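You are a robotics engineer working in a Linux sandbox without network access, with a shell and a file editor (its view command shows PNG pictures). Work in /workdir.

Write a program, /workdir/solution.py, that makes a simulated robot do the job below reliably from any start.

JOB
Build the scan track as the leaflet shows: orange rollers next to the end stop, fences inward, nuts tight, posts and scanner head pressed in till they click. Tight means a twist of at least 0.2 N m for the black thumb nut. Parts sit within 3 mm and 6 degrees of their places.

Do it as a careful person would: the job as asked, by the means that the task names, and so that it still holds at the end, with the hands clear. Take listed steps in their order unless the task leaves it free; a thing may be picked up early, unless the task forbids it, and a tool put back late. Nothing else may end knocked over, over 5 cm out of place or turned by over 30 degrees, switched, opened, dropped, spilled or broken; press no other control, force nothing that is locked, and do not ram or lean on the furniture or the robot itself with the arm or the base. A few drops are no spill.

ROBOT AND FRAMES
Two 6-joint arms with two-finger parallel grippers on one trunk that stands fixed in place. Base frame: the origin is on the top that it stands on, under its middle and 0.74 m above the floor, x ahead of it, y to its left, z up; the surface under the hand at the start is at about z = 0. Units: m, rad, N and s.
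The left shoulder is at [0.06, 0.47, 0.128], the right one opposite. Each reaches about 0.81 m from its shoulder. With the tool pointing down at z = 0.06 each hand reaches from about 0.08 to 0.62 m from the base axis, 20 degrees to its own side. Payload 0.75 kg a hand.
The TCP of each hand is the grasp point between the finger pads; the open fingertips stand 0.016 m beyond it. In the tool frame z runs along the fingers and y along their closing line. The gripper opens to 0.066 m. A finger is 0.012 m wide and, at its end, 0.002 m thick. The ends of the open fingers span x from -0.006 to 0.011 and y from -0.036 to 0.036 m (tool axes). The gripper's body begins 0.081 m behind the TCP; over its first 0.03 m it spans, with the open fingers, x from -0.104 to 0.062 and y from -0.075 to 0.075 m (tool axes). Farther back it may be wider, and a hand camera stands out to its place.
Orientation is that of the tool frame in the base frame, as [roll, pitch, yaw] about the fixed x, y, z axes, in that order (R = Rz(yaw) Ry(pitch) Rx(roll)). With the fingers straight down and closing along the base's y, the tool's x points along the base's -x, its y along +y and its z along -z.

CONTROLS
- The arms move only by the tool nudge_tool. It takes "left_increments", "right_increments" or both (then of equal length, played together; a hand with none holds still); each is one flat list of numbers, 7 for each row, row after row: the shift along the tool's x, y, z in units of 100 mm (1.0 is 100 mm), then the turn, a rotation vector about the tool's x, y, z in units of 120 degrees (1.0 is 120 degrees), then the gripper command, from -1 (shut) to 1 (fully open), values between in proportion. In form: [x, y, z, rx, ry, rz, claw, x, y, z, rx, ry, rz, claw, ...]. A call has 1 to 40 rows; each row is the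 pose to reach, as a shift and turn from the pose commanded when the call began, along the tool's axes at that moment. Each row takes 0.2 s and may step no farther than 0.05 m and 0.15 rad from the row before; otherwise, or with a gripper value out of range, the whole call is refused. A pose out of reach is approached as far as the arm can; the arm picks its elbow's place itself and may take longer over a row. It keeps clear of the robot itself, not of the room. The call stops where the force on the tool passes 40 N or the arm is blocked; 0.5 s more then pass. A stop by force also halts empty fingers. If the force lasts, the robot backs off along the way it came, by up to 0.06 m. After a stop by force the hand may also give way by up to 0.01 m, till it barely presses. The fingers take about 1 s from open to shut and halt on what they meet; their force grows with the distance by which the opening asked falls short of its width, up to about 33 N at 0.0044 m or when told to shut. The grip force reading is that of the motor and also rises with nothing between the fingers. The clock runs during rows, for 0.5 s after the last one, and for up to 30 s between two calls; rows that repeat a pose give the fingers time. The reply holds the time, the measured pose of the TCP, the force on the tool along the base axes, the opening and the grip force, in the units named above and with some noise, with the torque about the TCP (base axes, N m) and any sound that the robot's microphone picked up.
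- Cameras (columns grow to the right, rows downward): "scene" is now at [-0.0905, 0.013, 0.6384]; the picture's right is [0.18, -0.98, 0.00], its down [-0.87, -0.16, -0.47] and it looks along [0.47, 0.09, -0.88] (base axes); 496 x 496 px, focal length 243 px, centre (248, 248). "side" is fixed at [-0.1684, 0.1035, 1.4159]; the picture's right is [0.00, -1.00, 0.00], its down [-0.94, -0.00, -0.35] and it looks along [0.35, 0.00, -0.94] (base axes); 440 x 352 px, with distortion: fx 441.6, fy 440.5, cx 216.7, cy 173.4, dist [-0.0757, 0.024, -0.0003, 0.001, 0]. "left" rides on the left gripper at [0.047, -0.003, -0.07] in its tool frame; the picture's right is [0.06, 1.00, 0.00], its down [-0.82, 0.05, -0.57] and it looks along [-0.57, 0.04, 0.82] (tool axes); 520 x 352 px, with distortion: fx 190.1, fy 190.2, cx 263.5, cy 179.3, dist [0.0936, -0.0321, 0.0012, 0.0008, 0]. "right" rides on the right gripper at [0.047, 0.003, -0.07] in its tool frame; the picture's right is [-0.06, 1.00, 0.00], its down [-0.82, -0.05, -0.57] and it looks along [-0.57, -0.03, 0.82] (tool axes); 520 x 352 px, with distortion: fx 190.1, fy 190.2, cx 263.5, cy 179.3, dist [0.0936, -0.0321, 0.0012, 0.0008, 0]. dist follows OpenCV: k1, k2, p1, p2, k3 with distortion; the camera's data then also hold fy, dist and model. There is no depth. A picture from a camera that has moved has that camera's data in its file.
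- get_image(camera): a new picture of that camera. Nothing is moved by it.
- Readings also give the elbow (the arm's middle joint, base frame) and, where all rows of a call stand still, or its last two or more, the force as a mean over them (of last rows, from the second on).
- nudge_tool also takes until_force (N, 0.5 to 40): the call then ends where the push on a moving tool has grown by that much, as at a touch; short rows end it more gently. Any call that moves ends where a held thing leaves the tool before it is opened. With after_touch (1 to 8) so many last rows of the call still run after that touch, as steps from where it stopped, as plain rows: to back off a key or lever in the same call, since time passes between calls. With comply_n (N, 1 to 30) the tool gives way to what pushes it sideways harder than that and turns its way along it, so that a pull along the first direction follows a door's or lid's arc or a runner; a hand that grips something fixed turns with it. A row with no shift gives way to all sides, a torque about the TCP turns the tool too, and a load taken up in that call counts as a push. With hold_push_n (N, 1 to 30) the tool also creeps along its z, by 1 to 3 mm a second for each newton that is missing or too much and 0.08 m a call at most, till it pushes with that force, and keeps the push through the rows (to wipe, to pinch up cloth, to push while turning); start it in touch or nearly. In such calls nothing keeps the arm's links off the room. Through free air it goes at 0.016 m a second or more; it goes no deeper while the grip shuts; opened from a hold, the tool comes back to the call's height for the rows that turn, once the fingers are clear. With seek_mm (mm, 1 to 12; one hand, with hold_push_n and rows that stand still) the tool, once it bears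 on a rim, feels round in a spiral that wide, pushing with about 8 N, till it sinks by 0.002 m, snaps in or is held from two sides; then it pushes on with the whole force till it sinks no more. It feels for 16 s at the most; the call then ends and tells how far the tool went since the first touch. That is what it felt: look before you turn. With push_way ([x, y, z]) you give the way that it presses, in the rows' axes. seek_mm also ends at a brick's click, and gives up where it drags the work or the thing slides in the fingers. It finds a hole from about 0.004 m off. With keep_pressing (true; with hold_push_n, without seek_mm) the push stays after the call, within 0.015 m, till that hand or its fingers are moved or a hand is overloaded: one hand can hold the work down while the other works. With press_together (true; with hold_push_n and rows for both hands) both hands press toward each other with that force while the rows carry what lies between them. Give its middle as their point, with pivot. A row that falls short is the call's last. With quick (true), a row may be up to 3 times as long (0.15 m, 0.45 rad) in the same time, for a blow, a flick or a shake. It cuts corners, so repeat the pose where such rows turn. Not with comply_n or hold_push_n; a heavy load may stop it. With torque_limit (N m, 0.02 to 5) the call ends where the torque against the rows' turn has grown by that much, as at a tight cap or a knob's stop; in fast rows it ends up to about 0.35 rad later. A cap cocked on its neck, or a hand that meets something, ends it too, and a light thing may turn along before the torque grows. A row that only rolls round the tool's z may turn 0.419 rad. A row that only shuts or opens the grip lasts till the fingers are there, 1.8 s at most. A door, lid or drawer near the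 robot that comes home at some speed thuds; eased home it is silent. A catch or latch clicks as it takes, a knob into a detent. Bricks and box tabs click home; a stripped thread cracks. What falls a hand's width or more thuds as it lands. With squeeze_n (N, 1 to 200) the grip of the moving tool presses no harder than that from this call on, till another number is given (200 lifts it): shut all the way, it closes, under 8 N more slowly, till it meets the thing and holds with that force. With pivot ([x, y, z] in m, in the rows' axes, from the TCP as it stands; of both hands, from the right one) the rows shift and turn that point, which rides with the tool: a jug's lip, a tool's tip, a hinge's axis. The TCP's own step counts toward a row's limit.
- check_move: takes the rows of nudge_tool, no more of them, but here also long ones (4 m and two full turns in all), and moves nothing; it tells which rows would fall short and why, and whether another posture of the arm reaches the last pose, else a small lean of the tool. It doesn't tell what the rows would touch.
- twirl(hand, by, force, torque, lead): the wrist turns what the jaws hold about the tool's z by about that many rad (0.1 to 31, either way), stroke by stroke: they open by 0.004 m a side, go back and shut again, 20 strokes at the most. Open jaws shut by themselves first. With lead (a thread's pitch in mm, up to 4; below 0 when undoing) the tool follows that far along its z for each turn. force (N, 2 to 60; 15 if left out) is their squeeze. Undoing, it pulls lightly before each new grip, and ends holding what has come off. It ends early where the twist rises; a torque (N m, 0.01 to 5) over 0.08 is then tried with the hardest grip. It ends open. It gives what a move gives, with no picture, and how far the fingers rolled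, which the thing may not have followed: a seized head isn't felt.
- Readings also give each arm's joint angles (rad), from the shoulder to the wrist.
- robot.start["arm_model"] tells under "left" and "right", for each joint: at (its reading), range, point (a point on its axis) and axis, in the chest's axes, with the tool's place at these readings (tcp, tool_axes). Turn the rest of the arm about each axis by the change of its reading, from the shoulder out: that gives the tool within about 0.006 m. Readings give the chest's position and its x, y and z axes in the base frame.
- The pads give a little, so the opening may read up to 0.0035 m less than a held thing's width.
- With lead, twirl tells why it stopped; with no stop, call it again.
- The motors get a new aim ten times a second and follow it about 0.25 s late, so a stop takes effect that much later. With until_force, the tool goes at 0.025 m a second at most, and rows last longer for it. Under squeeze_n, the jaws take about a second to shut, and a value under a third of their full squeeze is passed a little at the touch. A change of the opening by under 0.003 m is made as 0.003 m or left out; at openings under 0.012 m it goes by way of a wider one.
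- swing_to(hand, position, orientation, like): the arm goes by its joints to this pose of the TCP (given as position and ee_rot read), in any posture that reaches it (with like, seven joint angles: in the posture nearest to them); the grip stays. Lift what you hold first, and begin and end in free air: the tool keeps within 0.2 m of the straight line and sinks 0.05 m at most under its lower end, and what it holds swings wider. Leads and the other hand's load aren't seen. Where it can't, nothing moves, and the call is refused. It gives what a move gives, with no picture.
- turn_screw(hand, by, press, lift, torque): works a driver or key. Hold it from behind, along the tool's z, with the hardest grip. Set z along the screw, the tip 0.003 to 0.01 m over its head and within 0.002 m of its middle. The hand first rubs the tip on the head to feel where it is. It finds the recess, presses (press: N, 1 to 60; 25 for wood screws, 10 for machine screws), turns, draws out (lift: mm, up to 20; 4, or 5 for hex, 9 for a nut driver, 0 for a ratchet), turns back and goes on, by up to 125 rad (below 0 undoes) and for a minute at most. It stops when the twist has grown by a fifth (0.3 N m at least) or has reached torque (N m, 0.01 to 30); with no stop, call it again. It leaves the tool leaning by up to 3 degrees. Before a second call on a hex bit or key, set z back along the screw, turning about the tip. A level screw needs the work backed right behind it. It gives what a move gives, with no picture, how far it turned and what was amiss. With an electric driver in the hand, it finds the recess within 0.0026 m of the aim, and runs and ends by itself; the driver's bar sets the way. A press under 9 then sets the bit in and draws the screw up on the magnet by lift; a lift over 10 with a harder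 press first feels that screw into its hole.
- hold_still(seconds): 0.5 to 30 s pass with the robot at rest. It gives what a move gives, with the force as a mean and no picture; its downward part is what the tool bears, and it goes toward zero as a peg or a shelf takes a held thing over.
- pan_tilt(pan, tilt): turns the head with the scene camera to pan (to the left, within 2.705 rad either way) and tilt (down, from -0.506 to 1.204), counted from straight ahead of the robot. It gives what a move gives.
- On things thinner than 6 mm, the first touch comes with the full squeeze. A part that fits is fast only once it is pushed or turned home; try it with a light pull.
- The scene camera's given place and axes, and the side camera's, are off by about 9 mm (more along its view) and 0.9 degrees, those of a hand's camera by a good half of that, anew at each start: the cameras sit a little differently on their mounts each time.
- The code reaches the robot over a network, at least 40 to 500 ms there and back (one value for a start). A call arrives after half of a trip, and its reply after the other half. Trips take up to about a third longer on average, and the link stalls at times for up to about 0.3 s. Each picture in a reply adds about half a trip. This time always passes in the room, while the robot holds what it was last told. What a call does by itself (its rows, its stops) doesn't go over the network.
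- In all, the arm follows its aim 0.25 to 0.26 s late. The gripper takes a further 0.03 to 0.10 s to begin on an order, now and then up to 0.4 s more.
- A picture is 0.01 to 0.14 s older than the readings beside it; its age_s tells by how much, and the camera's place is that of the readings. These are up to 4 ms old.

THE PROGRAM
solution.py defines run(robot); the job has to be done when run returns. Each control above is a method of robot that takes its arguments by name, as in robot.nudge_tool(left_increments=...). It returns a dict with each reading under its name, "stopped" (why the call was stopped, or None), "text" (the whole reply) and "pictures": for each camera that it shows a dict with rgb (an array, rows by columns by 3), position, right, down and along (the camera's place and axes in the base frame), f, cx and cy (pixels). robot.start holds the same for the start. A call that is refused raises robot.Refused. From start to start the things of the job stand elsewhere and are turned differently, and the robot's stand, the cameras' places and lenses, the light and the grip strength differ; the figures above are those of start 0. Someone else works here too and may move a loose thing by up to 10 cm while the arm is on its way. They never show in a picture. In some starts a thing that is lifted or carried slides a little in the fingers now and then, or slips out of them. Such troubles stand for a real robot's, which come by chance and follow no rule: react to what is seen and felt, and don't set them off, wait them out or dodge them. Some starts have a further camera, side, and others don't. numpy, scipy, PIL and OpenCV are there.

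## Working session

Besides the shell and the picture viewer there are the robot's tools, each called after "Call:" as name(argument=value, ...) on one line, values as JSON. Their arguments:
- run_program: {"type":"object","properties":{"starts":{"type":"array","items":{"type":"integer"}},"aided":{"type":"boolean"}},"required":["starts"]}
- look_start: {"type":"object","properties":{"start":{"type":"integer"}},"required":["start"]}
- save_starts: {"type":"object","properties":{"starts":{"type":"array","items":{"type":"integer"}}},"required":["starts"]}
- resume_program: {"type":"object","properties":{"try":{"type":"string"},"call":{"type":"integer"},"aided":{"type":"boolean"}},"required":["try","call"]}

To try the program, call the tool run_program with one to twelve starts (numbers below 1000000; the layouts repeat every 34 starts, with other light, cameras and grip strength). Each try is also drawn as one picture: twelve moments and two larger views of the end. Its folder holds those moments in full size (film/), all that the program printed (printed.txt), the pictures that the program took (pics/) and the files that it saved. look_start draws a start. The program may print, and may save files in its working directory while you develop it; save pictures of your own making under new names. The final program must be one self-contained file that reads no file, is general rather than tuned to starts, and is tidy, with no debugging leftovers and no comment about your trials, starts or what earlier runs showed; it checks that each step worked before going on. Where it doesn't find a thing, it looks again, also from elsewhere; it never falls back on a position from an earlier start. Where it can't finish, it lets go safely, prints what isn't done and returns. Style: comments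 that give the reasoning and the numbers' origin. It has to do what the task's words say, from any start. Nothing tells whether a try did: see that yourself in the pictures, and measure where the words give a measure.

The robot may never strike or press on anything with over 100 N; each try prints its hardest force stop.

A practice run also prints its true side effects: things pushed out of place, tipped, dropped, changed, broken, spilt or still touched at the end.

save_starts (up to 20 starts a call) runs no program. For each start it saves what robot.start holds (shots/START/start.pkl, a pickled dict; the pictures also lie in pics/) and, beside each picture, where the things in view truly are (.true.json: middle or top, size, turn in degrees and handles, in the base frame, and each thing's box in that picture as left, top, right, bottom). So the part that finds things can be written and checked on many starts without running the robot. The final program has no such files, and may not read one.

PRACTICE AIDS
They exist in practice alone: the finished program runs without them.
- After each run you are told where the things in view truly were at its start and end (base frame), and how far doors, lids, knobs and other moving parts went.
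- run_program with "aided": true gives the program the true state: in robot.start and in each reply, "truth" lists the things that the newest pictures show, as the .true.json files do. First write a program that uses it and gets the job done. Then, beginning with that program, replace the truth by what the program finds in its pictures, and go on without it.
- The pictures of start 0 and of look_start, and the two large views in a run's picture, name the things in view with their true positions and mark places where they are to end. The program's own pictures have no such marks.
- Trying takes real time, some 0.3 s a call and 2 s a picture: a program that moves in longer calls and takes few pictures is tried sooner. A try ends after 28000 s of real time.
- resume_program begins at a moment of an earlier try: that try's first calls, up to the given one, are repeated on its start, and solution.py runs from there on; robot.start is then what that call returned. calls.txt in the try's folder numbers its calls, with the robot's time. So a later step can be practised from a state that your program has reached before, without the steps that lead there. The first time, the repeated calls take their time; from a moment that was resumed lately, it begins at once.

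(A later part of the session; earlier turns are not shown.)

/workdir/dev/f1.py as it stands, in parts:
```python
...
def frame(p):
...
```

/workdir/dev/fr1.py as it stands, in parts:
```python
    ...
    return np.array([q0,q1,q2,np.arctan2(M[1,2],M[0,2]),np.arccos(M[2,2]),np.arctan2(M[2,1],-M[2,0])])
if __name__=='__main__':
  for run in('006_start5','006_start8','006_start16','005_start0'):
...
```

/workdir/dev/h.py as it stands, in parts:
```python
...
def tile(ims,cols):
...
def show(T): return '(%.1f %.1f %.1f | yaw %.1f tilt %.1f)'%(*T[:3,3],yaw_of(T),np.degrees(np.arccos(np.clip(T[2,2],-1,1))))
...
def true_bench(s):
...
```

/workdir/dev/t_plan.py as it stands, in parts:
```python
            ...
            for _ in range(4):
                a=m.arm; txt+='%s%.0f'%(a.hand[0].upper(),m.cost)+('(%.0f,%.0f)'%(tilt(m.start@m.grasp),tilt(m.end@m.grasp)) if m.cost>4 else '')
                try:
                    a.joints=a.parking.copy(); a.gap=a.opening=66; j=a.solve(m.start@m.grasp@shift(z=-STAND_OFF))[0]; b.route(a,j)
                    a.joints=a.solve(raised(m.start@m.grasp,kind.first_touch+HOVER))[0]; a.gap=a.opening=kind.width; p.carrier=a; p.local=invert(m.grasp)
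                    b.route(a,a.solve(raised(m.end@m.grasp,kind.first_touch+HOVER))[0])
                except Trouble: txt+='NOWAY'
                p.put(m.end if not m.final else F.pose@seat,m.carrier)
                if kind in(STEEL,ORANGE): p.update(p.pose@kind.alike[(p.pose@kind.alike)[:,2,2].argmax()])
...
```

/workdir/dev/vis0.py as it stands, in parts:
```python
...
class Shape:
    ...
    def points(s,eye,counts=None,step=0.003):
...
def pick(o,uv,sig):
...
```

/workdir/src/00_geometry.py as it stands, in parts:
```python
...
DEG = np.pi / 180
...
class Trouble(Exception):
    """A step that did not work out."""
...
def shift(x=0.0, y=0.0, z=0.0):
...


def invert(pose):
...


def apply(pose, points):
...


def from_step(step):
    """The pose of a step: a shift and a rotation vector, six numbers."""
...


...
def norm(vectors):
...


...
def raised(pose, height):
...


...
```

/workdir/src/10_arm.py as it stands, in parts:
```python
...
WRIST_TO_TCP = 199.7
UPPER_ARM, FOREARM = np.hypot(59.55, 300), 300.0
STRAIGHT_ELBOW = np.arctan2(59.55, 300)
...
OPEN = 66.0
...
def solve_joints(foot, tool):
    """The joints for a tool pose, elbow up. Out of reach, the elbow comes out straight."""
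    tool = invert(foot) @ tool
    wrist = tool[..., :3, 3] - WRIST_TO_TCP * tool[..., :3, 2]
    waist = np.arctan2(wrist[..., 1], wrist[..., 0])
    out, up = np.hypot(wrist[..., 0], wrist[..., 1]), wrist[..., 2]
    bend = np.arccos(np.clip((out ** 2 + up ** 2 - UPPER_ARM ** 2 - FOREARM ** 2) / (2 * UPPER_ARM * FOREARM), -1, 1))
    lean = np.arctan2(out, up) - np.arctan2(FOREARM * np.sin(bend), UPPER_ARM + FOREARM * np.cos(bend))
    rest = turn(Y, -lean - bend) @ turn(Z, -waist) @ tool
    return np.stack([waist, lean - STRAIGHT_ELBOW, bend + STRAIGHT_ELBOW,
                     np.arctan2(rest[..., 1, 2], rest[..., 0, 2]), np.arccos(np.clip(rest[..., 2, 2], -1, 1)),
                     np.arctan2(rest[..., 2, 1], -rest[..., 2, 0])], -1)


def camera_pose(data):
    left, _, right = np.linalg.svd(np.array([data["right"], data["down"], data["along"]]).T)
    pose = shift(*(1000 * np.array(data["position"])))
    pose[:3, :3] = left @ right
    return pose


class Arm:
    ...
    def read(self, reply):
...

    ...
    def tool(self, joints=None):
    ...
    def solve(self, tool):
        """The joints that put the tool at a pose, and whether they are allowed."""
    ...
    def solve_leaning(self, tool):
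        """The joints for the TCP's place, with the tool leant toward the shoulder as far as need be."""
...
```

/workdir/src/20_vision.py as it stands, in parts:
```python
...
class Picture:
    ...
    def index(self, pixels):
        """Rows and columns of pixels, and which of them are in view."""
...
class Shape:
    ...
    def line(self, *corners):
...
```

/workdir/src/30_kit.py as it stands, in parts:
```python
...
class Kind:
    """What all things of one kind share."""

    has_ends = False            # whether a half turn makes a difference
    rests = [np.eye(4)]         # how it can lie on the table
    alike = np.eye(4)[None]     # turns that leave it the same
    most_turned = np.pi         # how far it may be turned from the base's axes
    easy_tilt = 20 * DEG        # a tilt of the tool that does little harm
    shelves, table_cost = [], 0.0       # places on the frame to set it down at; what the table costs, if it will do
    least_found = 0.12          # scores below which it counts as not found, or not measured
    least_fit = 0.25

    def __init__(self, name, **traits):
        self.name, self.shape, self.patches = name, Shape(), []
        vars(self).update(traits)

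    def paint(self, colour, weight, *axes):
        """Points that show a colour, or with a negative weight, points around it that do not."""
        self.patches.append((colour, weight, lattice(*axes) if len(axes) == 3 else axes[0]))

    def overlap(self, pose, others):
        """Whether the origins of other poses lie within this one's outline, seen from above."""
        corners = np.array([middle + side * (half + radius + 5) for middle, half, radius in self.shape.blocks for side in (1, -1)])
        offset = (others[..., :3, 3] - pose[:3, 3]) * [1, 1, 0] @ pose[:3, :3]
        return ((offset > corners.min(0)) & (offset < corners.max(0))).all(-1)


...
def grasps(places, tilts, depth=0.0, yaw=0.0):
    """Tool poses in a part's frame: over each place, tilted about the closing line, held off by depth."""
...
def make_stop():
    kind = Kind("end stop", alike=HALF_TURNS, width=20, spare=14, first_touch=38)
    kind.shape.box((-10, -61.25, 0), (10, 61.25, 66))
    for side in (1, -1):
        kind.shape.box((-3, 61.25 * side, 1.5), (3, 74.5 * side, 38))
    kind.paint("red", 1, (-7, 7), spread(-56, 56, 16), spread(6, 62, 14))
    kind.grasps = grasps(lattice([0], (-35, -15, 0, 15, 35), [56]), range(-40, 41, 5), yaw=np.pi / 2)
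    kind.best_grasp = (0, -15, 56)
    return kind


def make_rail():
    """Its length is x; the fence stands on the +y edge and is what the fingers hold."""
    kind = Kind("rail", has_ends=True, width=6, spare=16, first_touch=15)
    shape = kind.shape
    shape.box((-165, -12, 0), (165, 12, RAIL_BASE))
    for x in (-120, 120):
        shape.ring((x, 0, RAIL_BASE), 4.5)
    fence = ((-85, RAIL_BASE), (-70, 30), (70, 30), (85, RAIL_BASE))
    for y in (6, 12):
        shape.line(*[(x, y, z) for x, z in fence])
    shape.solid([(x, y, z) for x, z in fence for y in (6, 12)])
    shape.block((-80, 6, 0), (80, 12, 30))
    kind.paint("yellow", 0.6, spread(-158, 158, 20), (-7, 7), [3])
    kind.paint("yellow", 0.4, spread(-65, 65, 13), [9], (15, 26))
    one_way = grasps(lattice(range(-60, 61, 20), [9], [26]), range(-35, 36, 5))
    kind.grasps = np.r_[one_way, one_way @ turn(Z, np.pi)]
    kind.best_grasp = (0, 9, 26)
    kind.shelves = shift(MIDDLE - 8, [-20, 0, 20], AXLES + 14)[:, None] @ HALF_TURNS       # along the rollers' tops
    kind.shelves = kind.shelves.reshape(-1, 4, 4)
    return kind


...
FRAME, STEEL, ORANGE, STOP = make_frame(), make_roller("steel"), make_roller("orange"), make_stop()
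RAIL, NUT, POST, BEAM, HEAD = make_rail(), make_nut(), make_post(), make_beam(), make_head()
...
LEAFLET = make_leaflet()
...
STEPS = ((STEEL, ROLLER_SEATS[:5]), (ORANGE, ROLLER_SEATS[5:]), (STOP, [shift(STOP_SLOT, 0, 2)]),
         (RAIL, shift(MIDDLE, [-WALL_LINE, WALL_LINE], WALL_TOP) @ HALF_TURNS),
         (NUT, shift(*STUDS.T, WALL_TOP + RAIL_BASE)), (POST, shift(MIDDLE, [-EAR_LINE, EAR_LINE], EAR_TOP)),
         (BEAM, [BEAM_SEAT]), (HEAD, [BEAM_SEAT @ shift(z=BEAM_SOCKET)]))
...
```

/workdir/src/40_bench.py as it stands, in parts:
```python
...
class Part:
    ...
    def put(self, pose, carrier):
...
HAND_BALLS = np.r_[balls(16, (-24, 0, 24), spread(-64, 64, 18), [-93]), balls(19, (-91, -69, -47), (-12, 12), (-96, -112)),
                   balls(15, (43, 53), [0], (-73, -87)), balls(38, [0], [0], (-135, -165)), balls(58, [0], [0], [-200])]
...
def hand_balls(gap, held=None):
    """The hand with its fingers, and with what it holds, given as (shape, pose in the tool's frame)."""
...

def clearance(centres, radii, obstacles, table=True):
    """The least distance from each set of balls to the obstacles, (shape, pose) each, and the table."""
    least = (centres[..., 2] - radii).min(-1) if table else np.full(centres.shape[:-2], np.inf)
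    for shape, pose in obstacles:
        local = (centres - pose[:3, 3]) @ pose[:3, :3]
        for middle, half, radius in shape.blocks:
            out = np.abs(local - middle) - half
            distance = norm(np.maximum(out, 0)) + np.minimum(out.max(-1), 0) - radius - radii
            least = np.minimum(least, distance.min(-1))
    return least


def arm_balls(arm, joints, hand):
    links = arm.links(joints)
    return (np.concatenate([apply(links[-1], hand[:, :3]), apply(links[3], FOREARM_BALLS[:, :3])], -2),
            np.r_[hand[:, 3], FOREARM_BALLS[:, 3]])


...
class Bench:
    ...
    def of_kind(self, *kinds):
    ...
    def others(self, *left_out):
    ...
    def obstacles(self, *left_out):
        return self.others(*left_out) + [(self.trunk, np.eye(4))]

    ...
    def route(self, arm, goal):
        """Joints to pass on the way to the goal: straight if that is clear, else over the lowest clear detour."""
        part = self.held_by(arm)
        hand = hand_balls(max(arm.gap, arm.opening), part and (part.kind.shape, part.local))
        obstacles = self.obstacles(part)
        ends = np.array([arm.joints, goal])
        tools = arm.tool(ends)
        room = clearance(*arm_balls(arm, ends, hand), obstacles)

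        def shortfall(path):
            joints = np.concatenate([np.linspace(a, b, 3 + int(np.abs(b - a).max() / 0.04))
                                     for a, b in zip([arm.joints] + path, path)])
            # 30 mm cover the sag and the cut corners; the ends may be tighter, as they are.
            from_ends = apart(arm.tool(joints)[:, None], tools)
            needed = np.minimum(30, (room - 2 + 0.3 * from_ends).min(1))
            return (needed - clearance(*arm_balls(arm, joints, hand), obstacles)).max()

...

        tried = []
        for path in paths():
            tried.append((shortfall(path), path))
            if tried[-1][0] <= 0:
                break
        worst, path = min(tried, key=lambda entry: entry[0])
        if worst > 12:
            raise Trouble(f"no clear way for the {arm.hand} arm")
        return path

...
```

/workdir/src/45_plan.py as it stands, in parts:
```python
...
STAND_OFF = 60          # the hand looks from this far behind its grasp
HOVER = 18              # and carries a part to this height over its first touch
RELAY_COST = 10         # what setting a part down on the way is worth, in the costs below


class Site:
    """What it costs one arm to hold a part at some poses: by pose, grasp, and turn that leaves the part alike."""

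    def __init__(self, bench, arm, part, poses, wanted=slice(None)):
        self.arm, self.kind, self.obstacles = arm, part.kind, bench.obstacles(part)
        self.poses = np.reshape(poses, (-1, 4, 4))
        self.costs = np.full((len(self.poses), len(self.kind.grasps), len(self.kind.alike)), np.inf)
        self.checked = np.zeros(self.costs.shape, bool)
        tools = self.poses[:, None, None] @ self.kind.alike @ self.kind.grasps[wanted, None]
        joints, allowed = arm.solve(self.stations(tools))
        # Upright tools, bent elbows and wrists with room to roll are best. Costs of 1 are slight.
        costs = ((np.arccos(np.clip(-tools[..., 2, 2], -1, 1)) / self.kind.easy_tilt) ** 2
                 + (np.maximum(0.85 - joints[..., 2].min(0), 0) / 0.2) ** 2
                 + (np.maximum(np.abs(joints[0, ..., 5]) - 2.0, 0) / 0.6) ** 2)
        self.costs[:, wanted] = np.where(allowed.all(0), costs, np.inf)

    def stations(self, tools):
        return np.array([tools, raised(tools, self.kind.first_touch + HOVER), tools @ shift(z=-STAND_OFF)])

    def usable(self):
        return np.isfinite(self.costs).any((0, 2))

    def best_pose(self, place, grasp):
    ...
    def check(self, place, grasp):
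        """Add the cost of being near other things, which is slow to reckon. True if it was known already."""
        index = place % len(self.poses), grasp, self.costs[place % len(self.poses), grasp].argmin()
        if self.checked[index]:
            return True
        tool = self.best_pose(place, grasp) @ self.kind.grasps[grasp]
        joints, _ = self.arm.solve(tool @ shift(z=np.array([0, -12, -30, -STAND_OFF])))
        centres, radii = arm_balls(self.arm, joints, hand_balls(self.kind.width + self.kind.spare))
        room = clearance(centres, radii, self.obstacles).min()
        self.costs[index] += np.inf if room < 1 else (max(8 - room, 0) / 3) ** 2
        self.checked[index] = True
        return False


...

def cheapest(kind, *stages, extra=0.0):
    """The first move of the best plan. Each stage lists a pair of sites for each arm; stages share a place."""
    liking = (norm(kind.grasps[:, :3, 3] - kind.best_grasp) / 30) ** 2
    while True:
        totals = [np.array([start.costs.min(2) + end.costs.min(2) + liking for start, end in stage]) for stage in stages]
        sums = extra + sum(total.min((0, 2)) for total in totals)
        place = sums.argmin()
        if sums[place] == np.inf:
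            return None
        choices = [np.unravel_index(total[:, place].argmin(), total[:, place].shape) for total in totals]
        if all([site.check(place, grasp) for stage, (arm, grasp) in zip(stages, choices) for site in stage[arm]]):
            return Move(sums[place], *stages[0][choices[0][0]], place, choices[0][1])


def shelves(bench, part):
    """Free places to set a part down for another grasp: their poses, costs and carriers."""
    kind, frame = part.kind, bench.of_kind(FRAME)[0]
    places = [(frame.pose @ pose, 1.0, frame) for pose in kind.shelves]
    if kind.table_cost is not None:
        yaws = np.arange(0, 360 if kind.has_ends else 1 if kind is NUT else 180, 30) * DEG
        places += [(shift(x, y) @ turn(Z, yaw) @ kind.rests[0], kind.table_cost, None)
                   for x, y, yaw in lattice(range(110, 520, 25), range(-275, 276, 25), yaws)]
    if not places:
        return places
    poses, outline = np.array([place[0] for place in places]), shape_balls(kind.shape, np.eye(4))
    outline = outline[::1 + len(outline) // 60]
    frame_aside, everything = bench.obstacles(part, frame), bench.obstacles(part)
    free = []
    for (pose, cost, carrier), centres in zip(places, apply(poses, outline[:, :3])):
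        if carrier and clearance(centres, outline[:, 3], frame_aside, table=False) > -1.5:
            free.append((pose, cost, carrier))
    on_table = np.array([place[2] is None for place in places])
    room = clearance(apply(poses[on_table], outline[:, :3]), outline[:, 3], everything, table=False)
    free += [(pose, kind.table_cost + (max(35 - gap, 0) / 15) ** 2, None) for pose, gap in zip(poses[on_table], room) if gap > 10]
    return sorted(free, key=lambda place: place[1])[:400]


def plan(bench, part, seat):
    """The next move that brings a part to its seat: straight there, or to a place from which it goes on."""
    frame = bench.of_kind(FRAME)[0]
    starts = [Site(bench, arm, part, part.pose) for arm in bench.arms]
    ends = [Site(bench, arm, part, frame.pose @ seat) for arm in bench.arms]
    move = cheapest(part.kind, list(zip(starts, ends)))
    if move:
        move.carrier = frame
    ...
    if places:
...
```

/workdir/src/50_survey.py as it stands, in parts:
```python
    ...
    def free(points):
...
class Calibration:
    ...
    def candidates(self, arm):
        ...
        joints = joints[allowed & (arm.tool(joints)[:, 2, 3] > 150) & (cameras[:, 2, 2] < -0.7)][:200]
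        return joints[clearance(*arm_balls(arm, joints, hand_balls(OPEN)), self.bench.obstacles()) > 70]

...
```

```bash
cd /workdir && kill -- -$(cat /tmp/bash_jobs.1000/7e06fe43043c/pid); python3 - <<'EOF'
p='/workdir/src/10_arm.py'; s=open(p).read()
a=s.index('    tool = invert(foot) @ tool\n'); b=s.index('def camera_pose')
s=s[:a]+'''    axes = np.tensordot(invert(foot)[:3], tool, (1, -2))       # the tool's axes and place, seen from the foot
    wrist = axes[..., 3] - WRIST_TO_TCP * axes[..., 2]
    waist, out, up = np.arctan2(wrist[1], wrist[0]), np.hypot(wrist[0], wrist[1]), wrist[2]
    bend = np.arccos(np.clip((out ** 2 + up ** 2 - UPPER_ARM ** 2 - FOREARM ** 2) / (2 * UPPER_ARM * FOREARM), -1, 1))
    lean = np.arctan2(out, up) - np.arctan2(FOREARM * np.sin(bend), UPPER_ARM + FOREARM * np.cos(bend))
    # Undo the waist's turn and the forearm's slope; what is left is the wrist's.
    cos, sin = np.cos(waist)[..., None], np.sin(waist)[..., None]
    ahead, y = cos * axes[0] + sin * axes[1], cos * axes[1] - sin * axes[0]
    cos, sin = np.cos(lean + bend)[..., None], np.sin(lean + bend)[..., None]
    x, z = cos * ahead - sin * axes[2], sin * ahead + cos * axes[2]
    return np.stack([waist, lean - STRAIGHT_ELBOW, bend + STRAIGHT_ELBOW, np.arctan2(y[..., 2], x[..., 2]),
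                     np.arccos(np.clip(z[..., 2], -1, 1)), np.arctan2(z[..., 1], -z[..., 0])], -1)


'''+s[b:]
open(p,'w').write(s)
p='/workdir/src/40_bench.py'; s=open(p).read()
a=s.index('def clearance('); b=s.index('def arm_balls')
s=s[:a]+'''class Obstacles:
    """The rounded boxes of some things, given as (shape, pose), and the table."""

    def __init__(self, things):
        blocks = [(invert(pose @ shift(*middle)), half, radius) for shape, pose in things for middle, half, radius in shape.blocks]
        self.frames, self.halves, self.radii = map(np.array, zip(*blocks))

    def distances(self, points, some=slice(None)):
        out = np.abs(apply(self.frames[some], points)) - self.halves[some, None]
        return norm(np.maximum(out, 0)) + np.minimum(out.max(-1), 0) - self.radii[some, None]

    def clearance(self, centres, radii, table=True):
        """For each set of balls, the least distance to anything; more than 80 mm is not told exactly."""
        least = []
        for each in np.reshape(centres, (-1, len(radii), 3)):
            # No ball is farther than its stride from one of every eighth, which rules out most boxes.
            stride = (norm(each - np.repeat(each[::8], 8, 0)[:len(each)]) + radii)
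            bounds = self.distances(each[::8]) - np.maximum.reduceat(stride, np.arange(0, len(each), 8))
            near = bounds.min(1) < 80
            least.append(min((self.distances(each, near) - radii).min(initial=80),
                             (each[:, 2] - radii).min() if table else np.inf))
        return np.array(least)


'''+s[b:]
s=s.replace("return self.others(*left_out) + [(self.trunk, np.eye(4))]","return Obstacles(self.others(*left_out) + [(self.trunk, np.eye(4))])")
s=s.replace("room = clearance(*arm_balls(arm, ends, hand), obstacles)","room = obstacles.clearance(*arm_balls(arm, ends, hand))")
s=s.replace("clearance(*arm_balls(arm, joints, hand), obstacles)","obstacles.clearance(*arm_balls(arm, joints, hand))")
open(p,'w').write(s)
p='/workdir/src/50_survey.py'; s=open(p).read()
s=s.replace("clearance(*arm_balls(arm, joints, hand_balls(OPEN)), self.bench.obstacles())","self.bench.obstacles().clearance(*arm_balls(arm, joints, hand_balls(OPEN)))")
open(p,'w').write(s)
p='/workdir/src/45_plan.py'; s=open(p).read()
s=s.replace('''        self.costs[:, wanted] = np.where(allowed.all(0), costs, np.inf)
''','''        self.costs[:, wanted] = np.where(allowed.all(0), costs, np.inf)
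        self.least = self.costs.min(2)
        self.hand = hand_balls(self.kind.width + self.kind.spare)
''').replace("np.isfinite(self.costs).any((0, 2))","np.isfinite(self.least).any(0)")
s=s.replace('''        centres, radii = arm_balls(self.arm, joints, hand_balls(self.kind.width + self.kind.spare))
        room = clearance(centres, radii, self.obstacles).min()
''','''        room = self.obstacles.clearance(*arm_balls(self.arm, joints, self.hand)).min()
''').replace('''        self.checked[index] = True
''','''        self.checked[index], self.least[index[:2]] = True, self.costs[index[:2]].min()
''').replace("start.costs.min(2) + end.costs.min(2)","start.least + end.least")
s=s.replace("clearance(centres, outline[:, 3], frame_aside, table=False) > -1.5","frame_aside.clearance(centres, outline[:, 3], table=False) > -1.5").replace("clearance(apply(poses[on_table], outline[:, :3]), outline[:, 3], everything, table=False)","everything.clearance(apply(poses[on_table], outline[:, :3]), outline[:, 3], table=False)")
open(p,'w').write(s)
EOF
export OMP_NUM_THREADS=1; timeout 500 python3 -m cProfile -s cumtime dev/t_plan.py 0 2>&1 | head -40
```

```text
0 ste L0 L0 L0 L0 L0 | ora L0 L0 | end R11(10,10)>t>L0NOWAY | rai L1 L1 | nut L3 L5(0,0) R18(0,0)>t>L3 R18(0,0)>t>L3 | pos L13(50,50) R1 | bea R12(40,40) | sca R12(45,45) 134s
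         33818063 function calls (33798841 primitive calls) in 135.063 seconds

   Ordered by: cumulative time

   ncalls  tottime  percall  cumtime  percall filename:lineno(function)
    518/1    0.004    0.000  135.064  135.064 {built-in method builtins.exec}
        1    0.003    0.003  135.064  135.064 t_plan.py:1(<module>)
       40    0.004    0.000  126.234    3.156 45_plan.py:97(plan)
       49    1.780    0.036  123.187    2.514 45_plan.py:60(cheapest)
    66452    0.636    0.000  119.434    0.002 45_plan.py:38(check)
    33532    2.339    0.000  108.485    0.003 40_bench.py:62(clearance)
   300642   14.978    0.000  102.346    0.000 40_bench.py:58(distances)
  1331937   73.361    0.000   73.361    0.000 {method 'reduce' of 'numpy.ufunc' objects}
   301302    0.144    0.000   50.448    0.000 {method 'max' of 'numpy.ndarray' objects}
   301378    0.088    0.000   50.305    0.000 _methods.py:41(_amax)
   451168    0.378    0.000   25.174    0.000 00_geometry.py:68(norm)
   451168    3.809    0.000   24.750    0.000 _linalg.py:2623(norm)
   367736   13.293    0.000   13.788    0.000 00_geometry.py:50(apply)
    33523    0.207    0.000   10.100    0.000 40_bench.py:75(arm_balls)
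    33703    0.087    0.000    8.886    0.000 10_arm.py:81(links)
       42    0.002    0.000    8.202    0.195 40_bench.py:131(route)
      138    0.005    0.000    7.998    0.058 40_bench.py:140(shortfall)
    33694    0.479    0.000    7.716    0.000 10_arm.py:96(solve)
   357455    1.283    0.000    7.473    0.000 00_geometry.py:39(shift)
    33703    0.886    0.000    7.471    0.000 10_arm.py:19(link_poses)
    33696    2.353    0.000    5.272    0.000 10_arm.py:27(solve_joints)
    67397    0.198    0.000    3.109    0.000 10_arm.py:78(true_foot)
   210885    1.044    0.000    2.907    0.000 00_geometry.py:29(turn)
   543945    0.241    0.000    2.805    0.000 {method 'min' of 'numpy.ndarray' objects}
   568340    1.405    0.000    2.644    0.000 _shape_base_impl.py:1211(tile)
   544021    0.138    0.000    2.564    0.000 _methods.py:45(_amin)
   357455    0.680    0.000    2.270    0.000 _stride_tricks_impl.py:481(broadcast_arrays)
    67397    0.836    0.000    2.060    0.000 00_geometry.py:54(from_step)
      178    0.104    0.001    1.863    0.010 45_plan.py:13(__init__)
   391151    1.469    0.000    1.762    0.000 shape_base.py:380(stack)
    17087    0.082    0.000    1.460    0.000 {built-in method builtins.sum}
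    50315    0.023    0.000    1.378    0.000 45_plan.py:65(<genexpr>)
       71    0.003    0.000    1.355    0.019 __init__.py:1(<module>)
   101341    0.941    0.000    1.286    0.000 _index_tricks_impl.py:344(__getitem__)
```

```bash
cd /workdir && python3 - <<'EOF'
p='/workdir/src/40_bench.py'; s=open(p).read()
s=s.replace('''        out = np.abs(apply(self.frames[some], points)) - self.halves[some, None]
        return norm(np.maximum(out, 0)) + np.minimum(out.max(-1), 0) - self.radii[some, None]
''','''        frames = self.frames[some, :3]
        out = np.abs(frames[..., :3] @ points.T + frames[..., 3:]) - self.halves[some, :, None]
        return np.sqrt((np.maximum(out, 0) ** 2).sum(1)) + np.minimum(out.max(1), 0) - self.radii[some, None]
''')
a=s.index('        least = []\n'); b=s.index('def arm_balls')
s=s[:a]+'''        least = []
        for each in np.reshape(centres, (-1, len(radii), 3)):
            middle = each.mean(0, keepdims=True)
            near = self.distances(middle)[:, 0] < (norm(each - middle) + radii).max() + 80
            least.append(min((self.distances(each, near) - radii).min(initial=80),
                             (each[:, 2] - radii).min() if table else np.inf))
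        return np.array(least)


'''+s[b:]
open(p,'w').write(s)
p='/workdir/src/45_plan.py'; s=open(p).read()
s=s.replace('''        room = self.obstacles.clearance(*arm_balls(self.arm, joints, self.hand)).min()
        self.costs[index] += np.inf if room < 1 else (max(8 - room, 0) / 3) ** 2
''','''        centres, radii = arm_balls(self.arm, joints, self.hand)
        room = self.obstacles.clearance(centres, radii, table=False).min()
        blocked = min(room, (centres[..., 2] - radii).min()) < 1
        self.costs[index] += np.inf if blocked else (max(7 - room, 0) / 2.5) ** 2 - UNCHECKED
''').replace("np.where(allowed.all(0), costs, np.inf)","np.where(allowed.all(0), costs + UNCHECKED, np.inf)")
s=s.replace('''in the costs below
''','''in the costs below
UNCHECKED = 1.5         # the cost put on a grasp whose clearance is not yet known
''')
open(p,'w').write(s)
EOF
export OMP_NUM_THREADS=1; (timeout 550 python3 dev/t_plan.py $(seq 0 16) > /tmp/a.txt 2>&1 & timeout 550 python3 dev/t_plan.py $(seq 17 33) > /tmp/b.txt 2>&1; wait; cat /tmp/a.txt /tmp/b.txt)
```

```text
0 ste L0 L0 L0 L0 L0 | ora L0 L0 | end R12(20,20)>t>L0NOWAY | rai L1 L1 | nut L0 L2 R10(0,0)>t>L0NOWAY R10(0,0)>t>L0 | pos L13(50,50) R1 | bea R10(0,0)>t>L0NOWAY | sca R12(45,45) 6s
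1 ste L0 L0 L0 L0 L0 | ora L0 L0 | end FAIL | rai L0 L1 | nut L3NOWAY L0 L0 L0 | pos L4 R2 | bea L4 | sca L8(35,35) 2s
2 ste L1 L0 L0 L0 L0 | ora L4 L6(20,22) | end R1 | rai R1 FAIL | nut R10(0,0)>t>L0 R10(0,0)>t>L0 R0 R0 | pos R0 R1 | bea R1 | sca R2 5s
3 ste L0 L0 L0 L0 L0 | ora L0 L0 | end R0 | rai L1 L14(10,10)>t>L0 | nut R10(0,0)>t>L0 R10(0,0)>t>L0 R0 R0 | pos R1 R3 | bea R10(0,0)>t>L0NOWAY | sca R2 7s
4 ste L0 L0 L0 L0 L0 | ora L3 L4(10,14) | end R0 | rai R7(25,25) FAIL | nut R10(0,0)>t>L0 R10(0,0)>t>L0 R0 R0 | pos R0 R3 | bea R3 | sca R1 4s
5 ste L0 L0 L0 L0 L0 | ora L1 L0 | end R0 | rai L0 L18(25,25)>t>L2NOWAY | nut R10(0,0)>t>L0 R10(0,0)>t>L0 R1 R1 | pos R1 R6(30,30) | bea R9(35,35) | sca R5(25,25) 5s
6 ste L0 L0 L0 L0 L0 | ora L0 L0 | end R1 | rai L3 L18(25,25)>t>L1NOWAY | nut R10(0,0)>t>L0 R10(0,0)>t>L0 R0 R0 | pos R1 R6(30,30) | bea R10(0,0)>t>L0NOWAY | sca R5(25,25) 6s
7 ste L0 L0 L0 L0 L0 | ora L1 L1 | end R0 | rai L4(25,25) L22(35,35)>t>L1 | nut R10(0,0)>t>L0 R10(0,0)>t>L0 R0 R0 | pos R0 R3 | bea R4(25,25) | sca R2 5s
8 ste L0 L0 L0 L0 L0 | ora L2 L3 | end R0 | rai R0 R2 | nut R10(0,0)NOWAY>t>L0 R4(4,4) R0 R1 | pos R0 R0 | bea R0 | sca R1 3s
9 ste L0 L0 L0 L0 L0 | ora L2 L2 | end R0 | rai R2 R3 | nut R11(0,0)NOWAY>t>L0NOWAY R5(4,4) R1 FAIL | pos R0 R0 | bea R0 | sca R2 3s
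10 ste L0 L0 L0 L0 L0 | ora L0 L0 | end R1 | rai L0 L1 | nut L1NOWAY L6(4,4) L6(4,4) R0 | pos R4(25,25) L9(40,40) | bea R10(0,0)>t>L0NOWAY | sca R10(40,40) 3s
11 ste L0 L0 L0 L0 L0 | ora L0 L0 | end R0 | rai L0 L1 | nut L6(4,4) R10(0,0)>t>L0 R1 R0 | pos R2 R7(35,35) | bea R10(0,0)>t>L0NOWAY | sca R6(30,30) 5s
12 ste L0 L0 L0 L0 L0 | ora L1 L0 | end R0 | rai R1 L10(5,5) | nut R12(0,0)>t>L0NOWAY R12(0,0)>t>L0NOWAY R0 R24(10,10) | pos R0 R1 | bea R1 | sca R2 5s
13 ste L0 L0 L0 L0 L0 | ora L0 L0 | end R10(0,0)>t>L0 | rai L0 L1 | nut R10(0,0)>t>L0 R10(0,0)>t>L0 R0 R0 | pos R0 R2 | bea R6(25,25) | sca R1 5s
14 ste L1 L0 L0 L0 L0 | ora L4 L7(10,18) | end R0 | rai R7(25,25) FAIL | nut R10(0,0)>t>L0 R10(0,0)>t>L0 R0 R0 | pos R0 R1 | bea R1 | sca R2 4s
15 ste L0 L0 L0 L0 L0 | ora L1 L1 | end R0 | rai R1 L22(20,20)>t>L1NOWAY | nut R10(0,0)>t>L0 R10(0,0)>t>L0 R0 R0 | pos R0 R2 | bea R2 | sca R2 6s
16 ste L0 L0 L0 L0 L0 | ora L0 L0 | end R2 | rai L1 L3 | nut L0NOWAY L2 R12(0,0)>t>L2 R4(4,4) | pos R7(35,35) L13(50,50) | bea R10(0,0)>t>L0NOWAY | sca R15(50,50) 5s
17 ste L0 L0 L0 L0 L0 | ora L0 L0 | end R0 | rai L1 L16(25,25)>t>L0 | nut R12(0,0)>t>L1 R12(0,0)>t>L1 R0 R0 | pos R1 R1 | bea R5(25,25) | sca R2 3s
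18 ste L1 L0 L0 L0 L0 | ora L4 L9(15,21) | end R0 | rai R1 R17(15,15)>t>R0 | nut R10(0,0)>t>L0 R4(4,4) R0 R0 | pos R0 R0 | bea R0 | sca R1 4s
19 ste L0 L0 L0 L0 L0 | ora L0 L0 | end FAIL | rai L0 L0 | nut L0 L0NOWAY L0 R10(0,0)>t>L0NOWAY | pos L5(30,30) R2 | bea L5(15,15) | sca L10(35,35) 3s
20 ste L0 L0 L0 L0 L0 | ora L2 L2 | end R1 | rai R3 FAIL | nut R10(0,0)>t>L0 R10(0,0)>t>L0 R0 R0 | pos R0 R5(30,30) | bea R4(25,25) | sca R2 4s
21 ste L0 L0 L0 L0 L0 | ora L1 L1 | end R0 | rai R2 L17(20,20)NOWAY>t>L0 | nut R10(0,0)>t>L0 R10(0,0)>t>L0 R0 R0 | pos R0 R2 | bea R3 | sca R1 5s
22 ste L0 L0 L0 L0 L0 | ora L1 L1 | end R0 | rai L4 FAIL | nut R10(0,0)>t>L0 R10(0,0)>t>L0 R0 R0 | pos R0 R3 | bea R4 | sca R2 4s
23 ste L5(5,40) L2 L1 L1 L0 | ora L0 L0 | end R7(25,25) | rai R0 R1 | nut R0 R1 R0 R0 | pos R0 R0 | bea R0 | sca R1 2s
24 ste L0 L0 L0 L0 L0 | ora L0 L0 | end FAIL | rai L0 L3 | nut L3 R10(0,0)>t>L0 R12(0,0)>t>L2 R2 | pos R6(35,35) L13(50,50) | bea R10(0,0)>t>L0NOWAY | sca R14(50,50) 5s
25 ste L0 L0 L0 L0 L0 | ora L0 L0 | end R0 | rai L0 L1 | nut L4(4,4) R10(0,0)>t>L0 R5(4,4) R0 | pos R4 L9(40,40) | bea R10(0,0)>t>L0NOWAY | sca R9(40,40) 4s
26 ste L0 L0 L0 L0 L0 | ora L1 L0 | end R4 | rai L2 FAIL | nut L5(4,4) R10(0,0)>t>L0 R2 R0 | pos R0 R6(35,35) | bea R6(30,30) | sca R5(25,25) 4s
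27 ste L1 L0 L0 L0 L0 | ora L4(10,36) L10(15,21) | end R0 | rai R4 R21(25,25)>t>R1 | nut R10(0,0)>t>L0 R10(0,0)>t>L0 R0 R0 | pos R0 R2 | bea R1 | sca R2 9s
28 ste L1 L0 L0 L0 L0 | ora L4 L10(15,21) | end R0 | rai R1 R16(15,15)>t>R1 | nut R10(0,0)>t>L0 R1 R0 R4 | pos R0 R0 | bea R0 | sca R1 6s
29 ste L0 L0 L0 L0 L0 | ora L0 L0 | end R0 | rai L0 L1 | nut R10(0,0)>t>L0 R10(0,0)>t>L0 R0 R0 | pos R2 R6(30,30) | bea R10(0,0)>t>L0NOWAY | sca R6(30,30) 6s
30 ste L0 L0 L0 L0 L0 | ora L1 L0 | end R1 | rai L7(25,25) FAIL | nut R10(0,0)>t>L0 R10(0,0)>t>L0 R0 R0 | pos R1 R5(30,30) | bea R10(0,0)>t>L0NOWAY | sca R5(25,25) 6s
31 ste L0 L0 L0 L0 L0 | ora L1 L0 | end R3 | rai L2 FAIL | nut L0 R10(0,0)>t>L0 R3 R6(0,0) | pos R1 R7(35,35) | bea R10(0,0)>t>L0NOWAY | sca R6(30,30) 6s
32 ste L1 L0 L0 L0 L0 | ora L8(10,41) L25(0,0)>t>R0 | end R5(25,25) | rai R1 R24(30,30)>t>R1NOWAY | nut R10(0,0)>t>L0 R8(4,4) R0 R0 | pos R0 R1 | bea R0 | sca R2 9s
33 ste L0 L0 L0 L0 L0 | ora L0 L0 | end R4 | rai L1 L4(15,15) | nut R10(0,0)>t>L0 R10(0,0)>t>L0 R7(4,4) R0 | pos R2 R10(40,40) | bea R10(0,0)>t>L0NOWAY | sca R7(35,35) 4s
```

```bash
cd /workdir && cat > dev/t3.py <<'EOF'
from h import *
def upto(s,K):
    b=true_bench(s); F=b.of_kind(FRAME)[0]
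    for kind,seats in STEPS:
        if kind is K: return b,F,seats
        for p,S in zip(b.of_kind(kind),seats): p.put(F.pose@S,F)
def worst(b,part,arm,tool,gap):
    j,_=arm.solve(tool@shift(z=np.array([0,-12,-30,-60]))); c,r=arm_balls(arm,j,hand_balls(gap))
    return min((Obstacles([(p.kind.shape,p.pose)]).clearance(c,r,False).min().round(),p.kind.name) for p in b.parts if p is not part)
def full(site):
    for g in range(len(site.kind.grasps)):
        while np.isfinite(site.least[0,g]) and not site.check(0,g): pass
if __name__=='__main__':
  for s,K in((2,RAIL),(4,RAIL),(26,RAIL),(31,RAIL),(1,STOP),(19,STOP),(24,STOP)):
    b,F,seats=upto(s,K); print('layout',s,show(b.of_kind(LEAFLET)[0].pose))
    for p,pose,tag in [(p,p.pose,'part') for p in b.of_kind(K)]+[(b.of_kind(K)[0],F.pose@S,'seat') for S in seats]:
        o=''
        for a in b.arms:
            st=Site(b,a,p,pose); n=st.usable().sum(); g=st.least[0].argmin(); w=worst(b,p,a,st.best_pose(0,g)@K.grasps[g],K.width+K.spare) if n else ''; full(st)
            o+=' | %s ik %d clear %d best %.1f %s'%(a.hand,n,st.usable().sum(),st.least.min(),w)
        print('  ',tag,show(pose),o)
    print('   shelves',len(shelves(b,b.of_kind(K)[0])))
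EOF
python3 dev/t3.py
```

```text
layout 2 (598.0 -68.0 0.0 | yaw 0.0 tilt 30.5)
   part (519.0 -88.0 0.0 | yaw -91.0 tilt 0.0)  | left ik 0 clear 0 best inf  | right ik 82 clear 82 best 0.1 (np.float64(15.0), 'rail')
   part (566.0 -45.0 0.0 | yaw -90.0 tilt 0.0)  | left ik 0 clear 0 best inf  | right ik 12 clear 0 best inf (np.float64(-3.0), 'leaflet')
   seat (257.8 -24.6 40.0 | yaw -98.0 tilt 0.0)  | left ik 126 clear 126 best 0.0 (np.float64(8.0), 'steel roller') | right ik 154 clear 154 best 0.0 (np.float64(6.0), 'steel roller')
   seat (408.3 -45.7 40.0 | yaw 82.0 tilt 0.0)  | left ik 56 clear 56 best 0.3 (np.float64(7.0), 'steel roller') | right ik 126 clear 126 best 0.0 (np.float64(8.0), 'steel roller')
   shelves 335
layout 4 (598.0 -25.0 0.0 | yaw 0.0 tilt 30.5)
   part (521.0 -19.0 0.0 | yaw -91.0 tilt 0.0)  | left ik 12 clear 12 best 2.8 (np.float64(10.0), 'rail') | right ik 30 clear 30 best 1.2 (np.float64(13.0), 'rail')
   part (566.0 5.0 0.0 | yaw -90.0 tilt 0.0)  | left ik 2 clear 0 best inf (np.float64(-6.0), 'leaflet') | right ik 0 clear 0 best inf 
   seat (281.7 1.7 40.0 | yaw -89.0 tilt 0.0)  | left ik 140 clear 140 best 0.0 (np.float64(8.0), 'steel roller') | right ik 140 clear 140 best 0.0 (np.float64(6.0), 'steel roller')
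   seat (433.7 4.3 40.0 | yaw 91.0 tilt 0.0)  | left ik 84 clear 84 best 0.1 (np.float64(8.0), 'steel roller') | right ik 80 clear 80 best 0.1 (np.float64(8.0), 'steel roller')
   shelves 335
layout 26 (598.0 25.0 0.0 | yaw 0.0 tilt 30.5)
   part (523.0 69.0 0.0 | yaw -90.0 tilt 0.0)  | left ik 60 clear 60 best 0.3 (np.float64(10.0), 'rail') | right ik 0 clear 0 best inf 
   part (566.0 55.0 0.0 | yaw -90.0 tilt 0.0)  | left ik 12 clear 0 best inf (np.float64(-3.0), 'leaflet') | right ik 0 clear 0 best inf 
   seat (258.7 52.3 40.0 | yaw -82.0 tilt 0.0)  | left ik 176 clear 176 best 0.0 (np.float64(8.0), 'steel roller') | right ik 110 clear 110 best 0.0 (np.float64(6.0), 'steel roller')
   seat (409.2 73.4 40.0 | yaw 98.0 tilt 0.0)  | left ik 140 clear 140 best 0.0 (np.float64(6.0), 'steel roller') | right ik 42 clear 42 best 0.9 (np.float64(7.0), 'steel roller')
   shelves 253
layout 31 (598.0 25.0 0.0 | yaw 0.0 tilt 30.5)
   part (523.0 71.0 0.0 | yaw -91.0 tilt 0.0)  | left ik 60 clear 60 best 0.4 (np.float64(9.0), 'rail') | right ik 0 clear 0 best inf 
   part (566.0 55.0 0.0 | yaw -90.0 tilt 0.0)  | left ik 12 clear 0 best inf (np.float64(-3.0), 'leaflet') | right ik 0 clear 0 best inf 
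   seat (278.7 69.7 40.0 | yaw -89.0 tilt 0.0)  | left ik 180 clear 180 best 0.0 (np.float64(8.0), 'steel roller') | right ik 92 clear 92 best 0.0 (np.float64(8.0), 'steel roller')
   seat (430.7 72.3 40.0 | yaw 91.0 tilt 0.0)  | left ik 128 clear 128 best 0.0 (np.float64(11.0), 'frame') | right ik 30 clear 30 best 1.0 (np.float64(8.0), 'steel roller')
   shelves 380
layout 1 (598.0 225.0 0.0 | yaw 0.0 tilt 30.5)
   part (643.0 -113.0 0.0 | yaw 63.0 tilt 0.0)  | left ik 0 clear 0 best inf  | right ik 0 clear 0 best inf 
   seat (393.4 195.7 2.0 | yaw -10.0 tilt 0.0)  | left ik 85 clear 85 best 0.0 (np.float64(9.0), 'orange roller') | right ik 0 clear 0 best inf 
   shelves 400
layout 19 (548.0 175.0 0.0 | yaw 0.0 tilt 30.5)
   part (560.0 -127.0 0.0 | yaw 31.0 tilt 0.0)  | left ik 0 clear 0 best inf  | right ik 0 clear 0 best inf 
   seat (361.7 261.0 2.0 | yaw 13.0 tilt 0.0)  | left ik 85 clear 85 best 0.0 (np.float64(9.0), 'orange roller') | right ik 0 clear 0 best inf 
   shelves 400
layout 24 (598.0 125.0 0.0 | yaw 0.0 tilt 30.5)
   part (629.0 -150.0 0.0 | yaw -119.0 tilt 0.0)  | left ik 0 clear 0 best inf  | right ik 2 clear 0 best inf (np.float64(-6.0), 'post')
   seat (340.2 -17.8 2.0 | yaw -93.0 tilt 0.0)  | left ik 85 clear 85 best 0.1 (np.float64(9.0), 'orange roller') | right ik 85 clear 85 best 0.0 (np.float64(9.0), 'orange roller')
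   shelves 400
```

```bash
cd /workdir && python3 - <<'EOF'
p='/workdir/src/45_plan.py'; s=open(p).read()
a=s.index('class Site:'); b=s.index('def cheapest')
s=s[:a]+'''def lift_from(kind, carrier):
    """How far a part must go straight up from a carrier, or from the table, to be free."""
    return HOVER + (kind.first_touch if carrier else 5)


class Site:
    """What it costs one arm to hold a part at some poses: by pose, by grasp, and by way of applying the grasp.

    The ways are the turns that leave the part alike. Where it is picked off the table, they also
    include askew ones: the closing fingers then turn the part into line.
    """

    def __init__(self, bench, arm, part, poses, lift, wanted=slice(None), askew=False):
        kind = self.kind = part.kind
        self.arm, self.obstacles, self.poses = arm, bench.obstacles(part), np.reshape(poses, (-1, 4, 4))
        skews = np.array([(0, 0, 0)] + (kind.skews if askew else []))
        pivots = shift(*(kind.grasps @ shift(z=4))[:, :3, 3].T)[:, None]
        holds = pivots @ from_step(np.c_[0 * skews, skews * DEG]) @ invert(pivots) @ kind.grasps[:, None]
        self.holds = (kind.alike[:, None] @ holds[:, None]).reshape(len(kind.grasps), -1, 4, 4)
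        self.skews = np.tile(skews, (len(kind.alike), 1))
        tools = self.poses[:, None, None] @ self.holds[wanted]
        joints, allowed = arm.solve(np.array([tools, raised(tools, lift), tools @ shift(z=-STAND_OFF)]))
        # Upright tools, bent elbows and wrists with room to roll are best. Costs of 1 are slight.
        costs = ((np.arccos(np.clip(-tools[..., 2, 2], -1, 1)) / kind.easy_tilt) ** 2
                 + (np.maximum(0.85 - joints[..., 2].min(0), 0) / 0.2) ** 2
                 + (np.maximum(np.abs(joints[0, ..., 5]) - 2.0, 0) / 0.6) ** 2
                 + ((self.skews / [10, 10, 18]) ** 2).sum(1) + self.skews.any(1))
        self.costs = np.full((len(self.poses),) + self.holds.shape[:2], np.inf)
        self.costs[:, wanted] = np.where(allowed.all(0), costs + UNCHECKED, np.inf)
        self.least, self.checked = self.costs.min(2), np.zeros(self.costs.shape, bool)

    def usable(self):
        return np.isfinite(self.least).any(0)

    def best(self, place, grasp):
        """The index of the best way, the tool's pose on the part, and the opening that clears the part."""
        index = place % len(self.poses), grasp, self.costs[place % len(self.poses), grasp].argmin()
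        opening = self.kind.width + self.kind.spare + 0.7 * abs(self.skews[index[2], Z])
        return index, self.holds[index[1:]], min(opening, OPEN)

    def check(self, place, grasp):
        """Add the cost of being near other things, which is slow to reckon. True if it was known already."""
        index, hold, opening = self.best(place, grasp)
        if self.checked[index]:
            return True
        joints, _ = self.arm.solve(self.poses[index[0]] @ hold @ shift(z=np.array([0, -12, -30, -STAND_OFF])))
        centres, radii = arm_balls(self.arm, joints, hand_balls(opening))
        room = self.obstacles.clearance(centres, radii, table=False).min()
        blocked = min(room, (centres[..., 2] - radii).min()) < 1
        # The hand's body and the forearm are less exactly known than the fingers.
        room = min(room, self.obstacles.clearance(centres[:, radii > 0], radii[radii > 0]).min() / 2)
        self.costs[index] += np.inf if blocked else (max(7 - room, 0) / 2.2) ** 2 - UNCHECKED
        self.checked[index], self.least[index[:2]] = True, self.costs[index[:2]].min()
        return False


class Move:
    """One arm's way to carry a part to a goal: the grasp, and the tool's pose on the part at both ends."""

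    def __init__(self, cost, start, end, place, grasp):
        self.cost, self.arm, self.grasp, self.place = cost, start.arm, start.kind.grasps[grasp], place
        _, self.pick, self.opening = start.best(place, grasp)
        index, self.drop, _ = end.best(place, grasp)
        self.goal, self.carrier, self.final = end.poses[index[0]], None, True


'''+s[b:]
a=s.index('    starts = [Site(bench')
s=s[:a]+'''    starts = [Site(bench, arm, part, part.pose, lift_from(part.kind, part.carrier), askew=not part.carrier) for arm in bench.arms]
    ends = [Site(bench, arm, part, frame.pose @ seat, lift_from(part.kind, frame)) for arm in bench.arms]
    move = cheapest(part.kind, list(zip(starts, ends)))
    if move:
        move.carrier = frame
    places = shelves(bench, part) if not move or move.cost > RELAY_COST else []
    if places and any(start.usable().any() for start in starts):
        poses, costs, carriers = zip(*places)
        middles = [Site(bench, arm, part, poses, lift_from(part.kind, frame), start.usable() | end.usable())
                   for arm, start, end in zip(bench.arms, starts, ends)]
        relay = cheapest(part.kind, list(zip(starts, middles)), list(zip(middles, ends)), extra=RELAY_COST + np.array(costs))
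        if relay and (not move or relay.cost < move.cost):
            move = relay
            move.carrier, move.final = carriers[relay.place], False
    return move
'''
s=s.replace('''    liking = (norm(kind.grasps[:, :3, 3] - kind.best_grasp) / 30) ** 2
''','''    liking = (norm(kind.grasps[:, :3, 3] - kind.best_grasp) / 30) ** 2
    body_room = Obstacles([(kind.shape, np.eye(4))]).clearance(apply(kind.grasps, HAND_BALLS[:, :3]), HAND_BALLS[:, 3], table=False)
    liking[body_room < 4] = np.inf
''')
open(p,'w').write(s)
p='/workdir/src/30_kit.py'; s=open(p).read()
s=s.replace('''    shelves, table_cost =''','''    skews = []                  # turns (degrees about its axes) that the closing fingers may give it
    shelves, table_cost =''')
s=s.replace('''    kind.best_grasp = (0, -15, 56)
''','''    kind.best_grasp = (0, -15, 56)
    kind.skews = [(0, roll, yaw) for roll in (-10, 0, 10) for yaw in range(-45, 46, 15)]
''').replace('''    kind.best_grasp = (0, 9, 26)
''','''    kind.best_grasp = (0, 9, 26)
    kind.skews = [(roll, 0, 0) for roll in range(-20, 21, 5)]
''')
open(p,'w').write(s)
p='/workdir/src/40_bench.py'; s=open(p).read()
s=s.replace('''raise Trouble(f"no clear way for the {arm.hand} arm")''','''raise Trouble(f"no clear way for the {arm.hand} arm")''')
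open(p,'w').write(s)
p='/workdir/dev/t_plan.py'; s=open(p).read()
s=s.replace("m.start@m.grasp","p.pose@m.pick").replace("m.end@m.grasp","m.goal@m.drop").replace("p.put(m.end if not m.final else F.pose@seat,m.carrier)","p.put(m.goal,m.carrier)")
s=s.replace("a.joints=a.solve(raised(p.pose@m.pick,kind.first_touch+HOVER))[0]","st='b'; a.joints=a.solve(raised(p.pose@m.pick,lift_from(kind,p.carrier)))[0]").replace("a.joints=a.parking.copy();","st='a'; a.joints=a.parking.copy();").replace("txt+='NOWAY'","txt+='NOWAY'+st").replace("raised(m.goal@m.drop,kind.first_touch+HOVER)","raised(m.goal@m.drop,lift_from(kind,m.carrier))")
s=s.replace("for kind,seats in STEPS:\n","for kind,seats in STEPS:\n        if kind.name[:3] not in os.environ.get('K',kind.name):\n            for p,S in zip(b.of_kind(kind),seats): p.put(F.pose@S,F)\n            continue\n")
s=s.replace("if m.cost>4 else '')","if m.cost>4 else '')+('~' if m.opening>kind.width+kind.spare or kind is RAIL and abs(m.pick[2,1])>.05 else '')")
open(p,'w').write(s)
EOF
cat > dev/t4.py <<'EOF'
from t3 import *
b,F,seats=upto(0,BEAM); p=b.of_kind(BEAM)[0]; m=plan(b,p,seats[0]); p.put(m.goal,None); print(show(p.pose)); m=plan(b,p,seats[0]); a=m.arm
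a.joints=a.solve(raised(p.pose@m.pick,23))[0]; a.gap=a.opening=32; p.carrier=a; p.local=invert(m.grasp); goal=a.solve(raised(m.goal@m.drop,34))[0]
print(a.joints,goal); hand=hand_balls(32,(p.kind.shape,p.local)); O=b.obstacles(p)
print(O.clearance(*arm_balls(a,np.array([a.joints,goal]),hand)))
tools=a.tool(np.array([a.joints,goal]))
for lift in(0,35,70,110,160):
    tops=[a.solve_leaning(raised(t,tools[:,2,3].max()+lift-t[2,3])) for t in tools]; print(lift,tops)
    path=tops+[goal]; J=np.concatenate([np.linspace(x,y,3+int(np.abs(y-x).max()/.04)) for x,y in zip([a.joints]+path,path)]); print(O.clearance(*arm_balls(a,J,hand)).round())
EOF
python3 dev/t4.py
```

```text
(250.0 196.0 142.0 | yaw -90.0 tilt 0.0)
[-0.96 -0.08  1.79 -0.    1.42  0.61] [-0.96 -0.08  1.76 -0.    1.46  0.61]
[10.01 20.58]
0 [array([-0.96, -0.08,  1.76, -0.  ,  1.46,  0.61]), array([-0.96, -0.08,  1.76, -0.  ,  1.46,  0.61])]
[10. 15. 21. 21. 21. 21. 21. 21. 21.]
35 [array([-0.96, -0.09,  1.65, -0.  ,  1.58,  0.61]), array([-0.96, -0.09,  1.65, -0.  ,  1.58,  0.61])]
[10. 19. 28. 37. 46. 55. 55. 55. 55. 55. 46. 38. 29. 21.]
70 [array([-0.96, -0.08,  1.53, -0.  ,  1.69,  0.61]), array([-0.96, -0.08,  1.53, -0.  ,  1.69,  0.61])]
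[10. 20. 29. 40. 50. 60. 70. 80. 80. 80. 80. 80. 80. 80. 70. 60. 50. 40. 30. 21.]
110 [array([-0.96, -0.05,  1.36, -0.  ,  1.83,  0.61]), array([-0.96, -0.05,  1.36, -0.  ,  1.83,  0.61])]
[10. 19. 29. 40. 50. 60. 70. 80. 80. 80. 80. 80. 80. 80. 80. 80. 80. 80. 80. 80. 80. 80. 76. 66. 57. 48. 39. 30. 21.]
160 [array([-0.96,  0.01,  1.1 , -0.  ,  2.02,  0.61]), array([-0.96,  0.01,  1.1 , -0.  ,  2.02,  0.61])]
[10. 19. 28. 37. 46. 56. 65. 74. 80. 80. 80. 80. 80. 80. 80. 80. 80. 80. 80. 80. 80. 80. 80. 80. 80. 80. 80. 80. 80. 80. 80. 80. 80. 80. 80. 75. 66. 57. 48. 39. 29. 21.]
```

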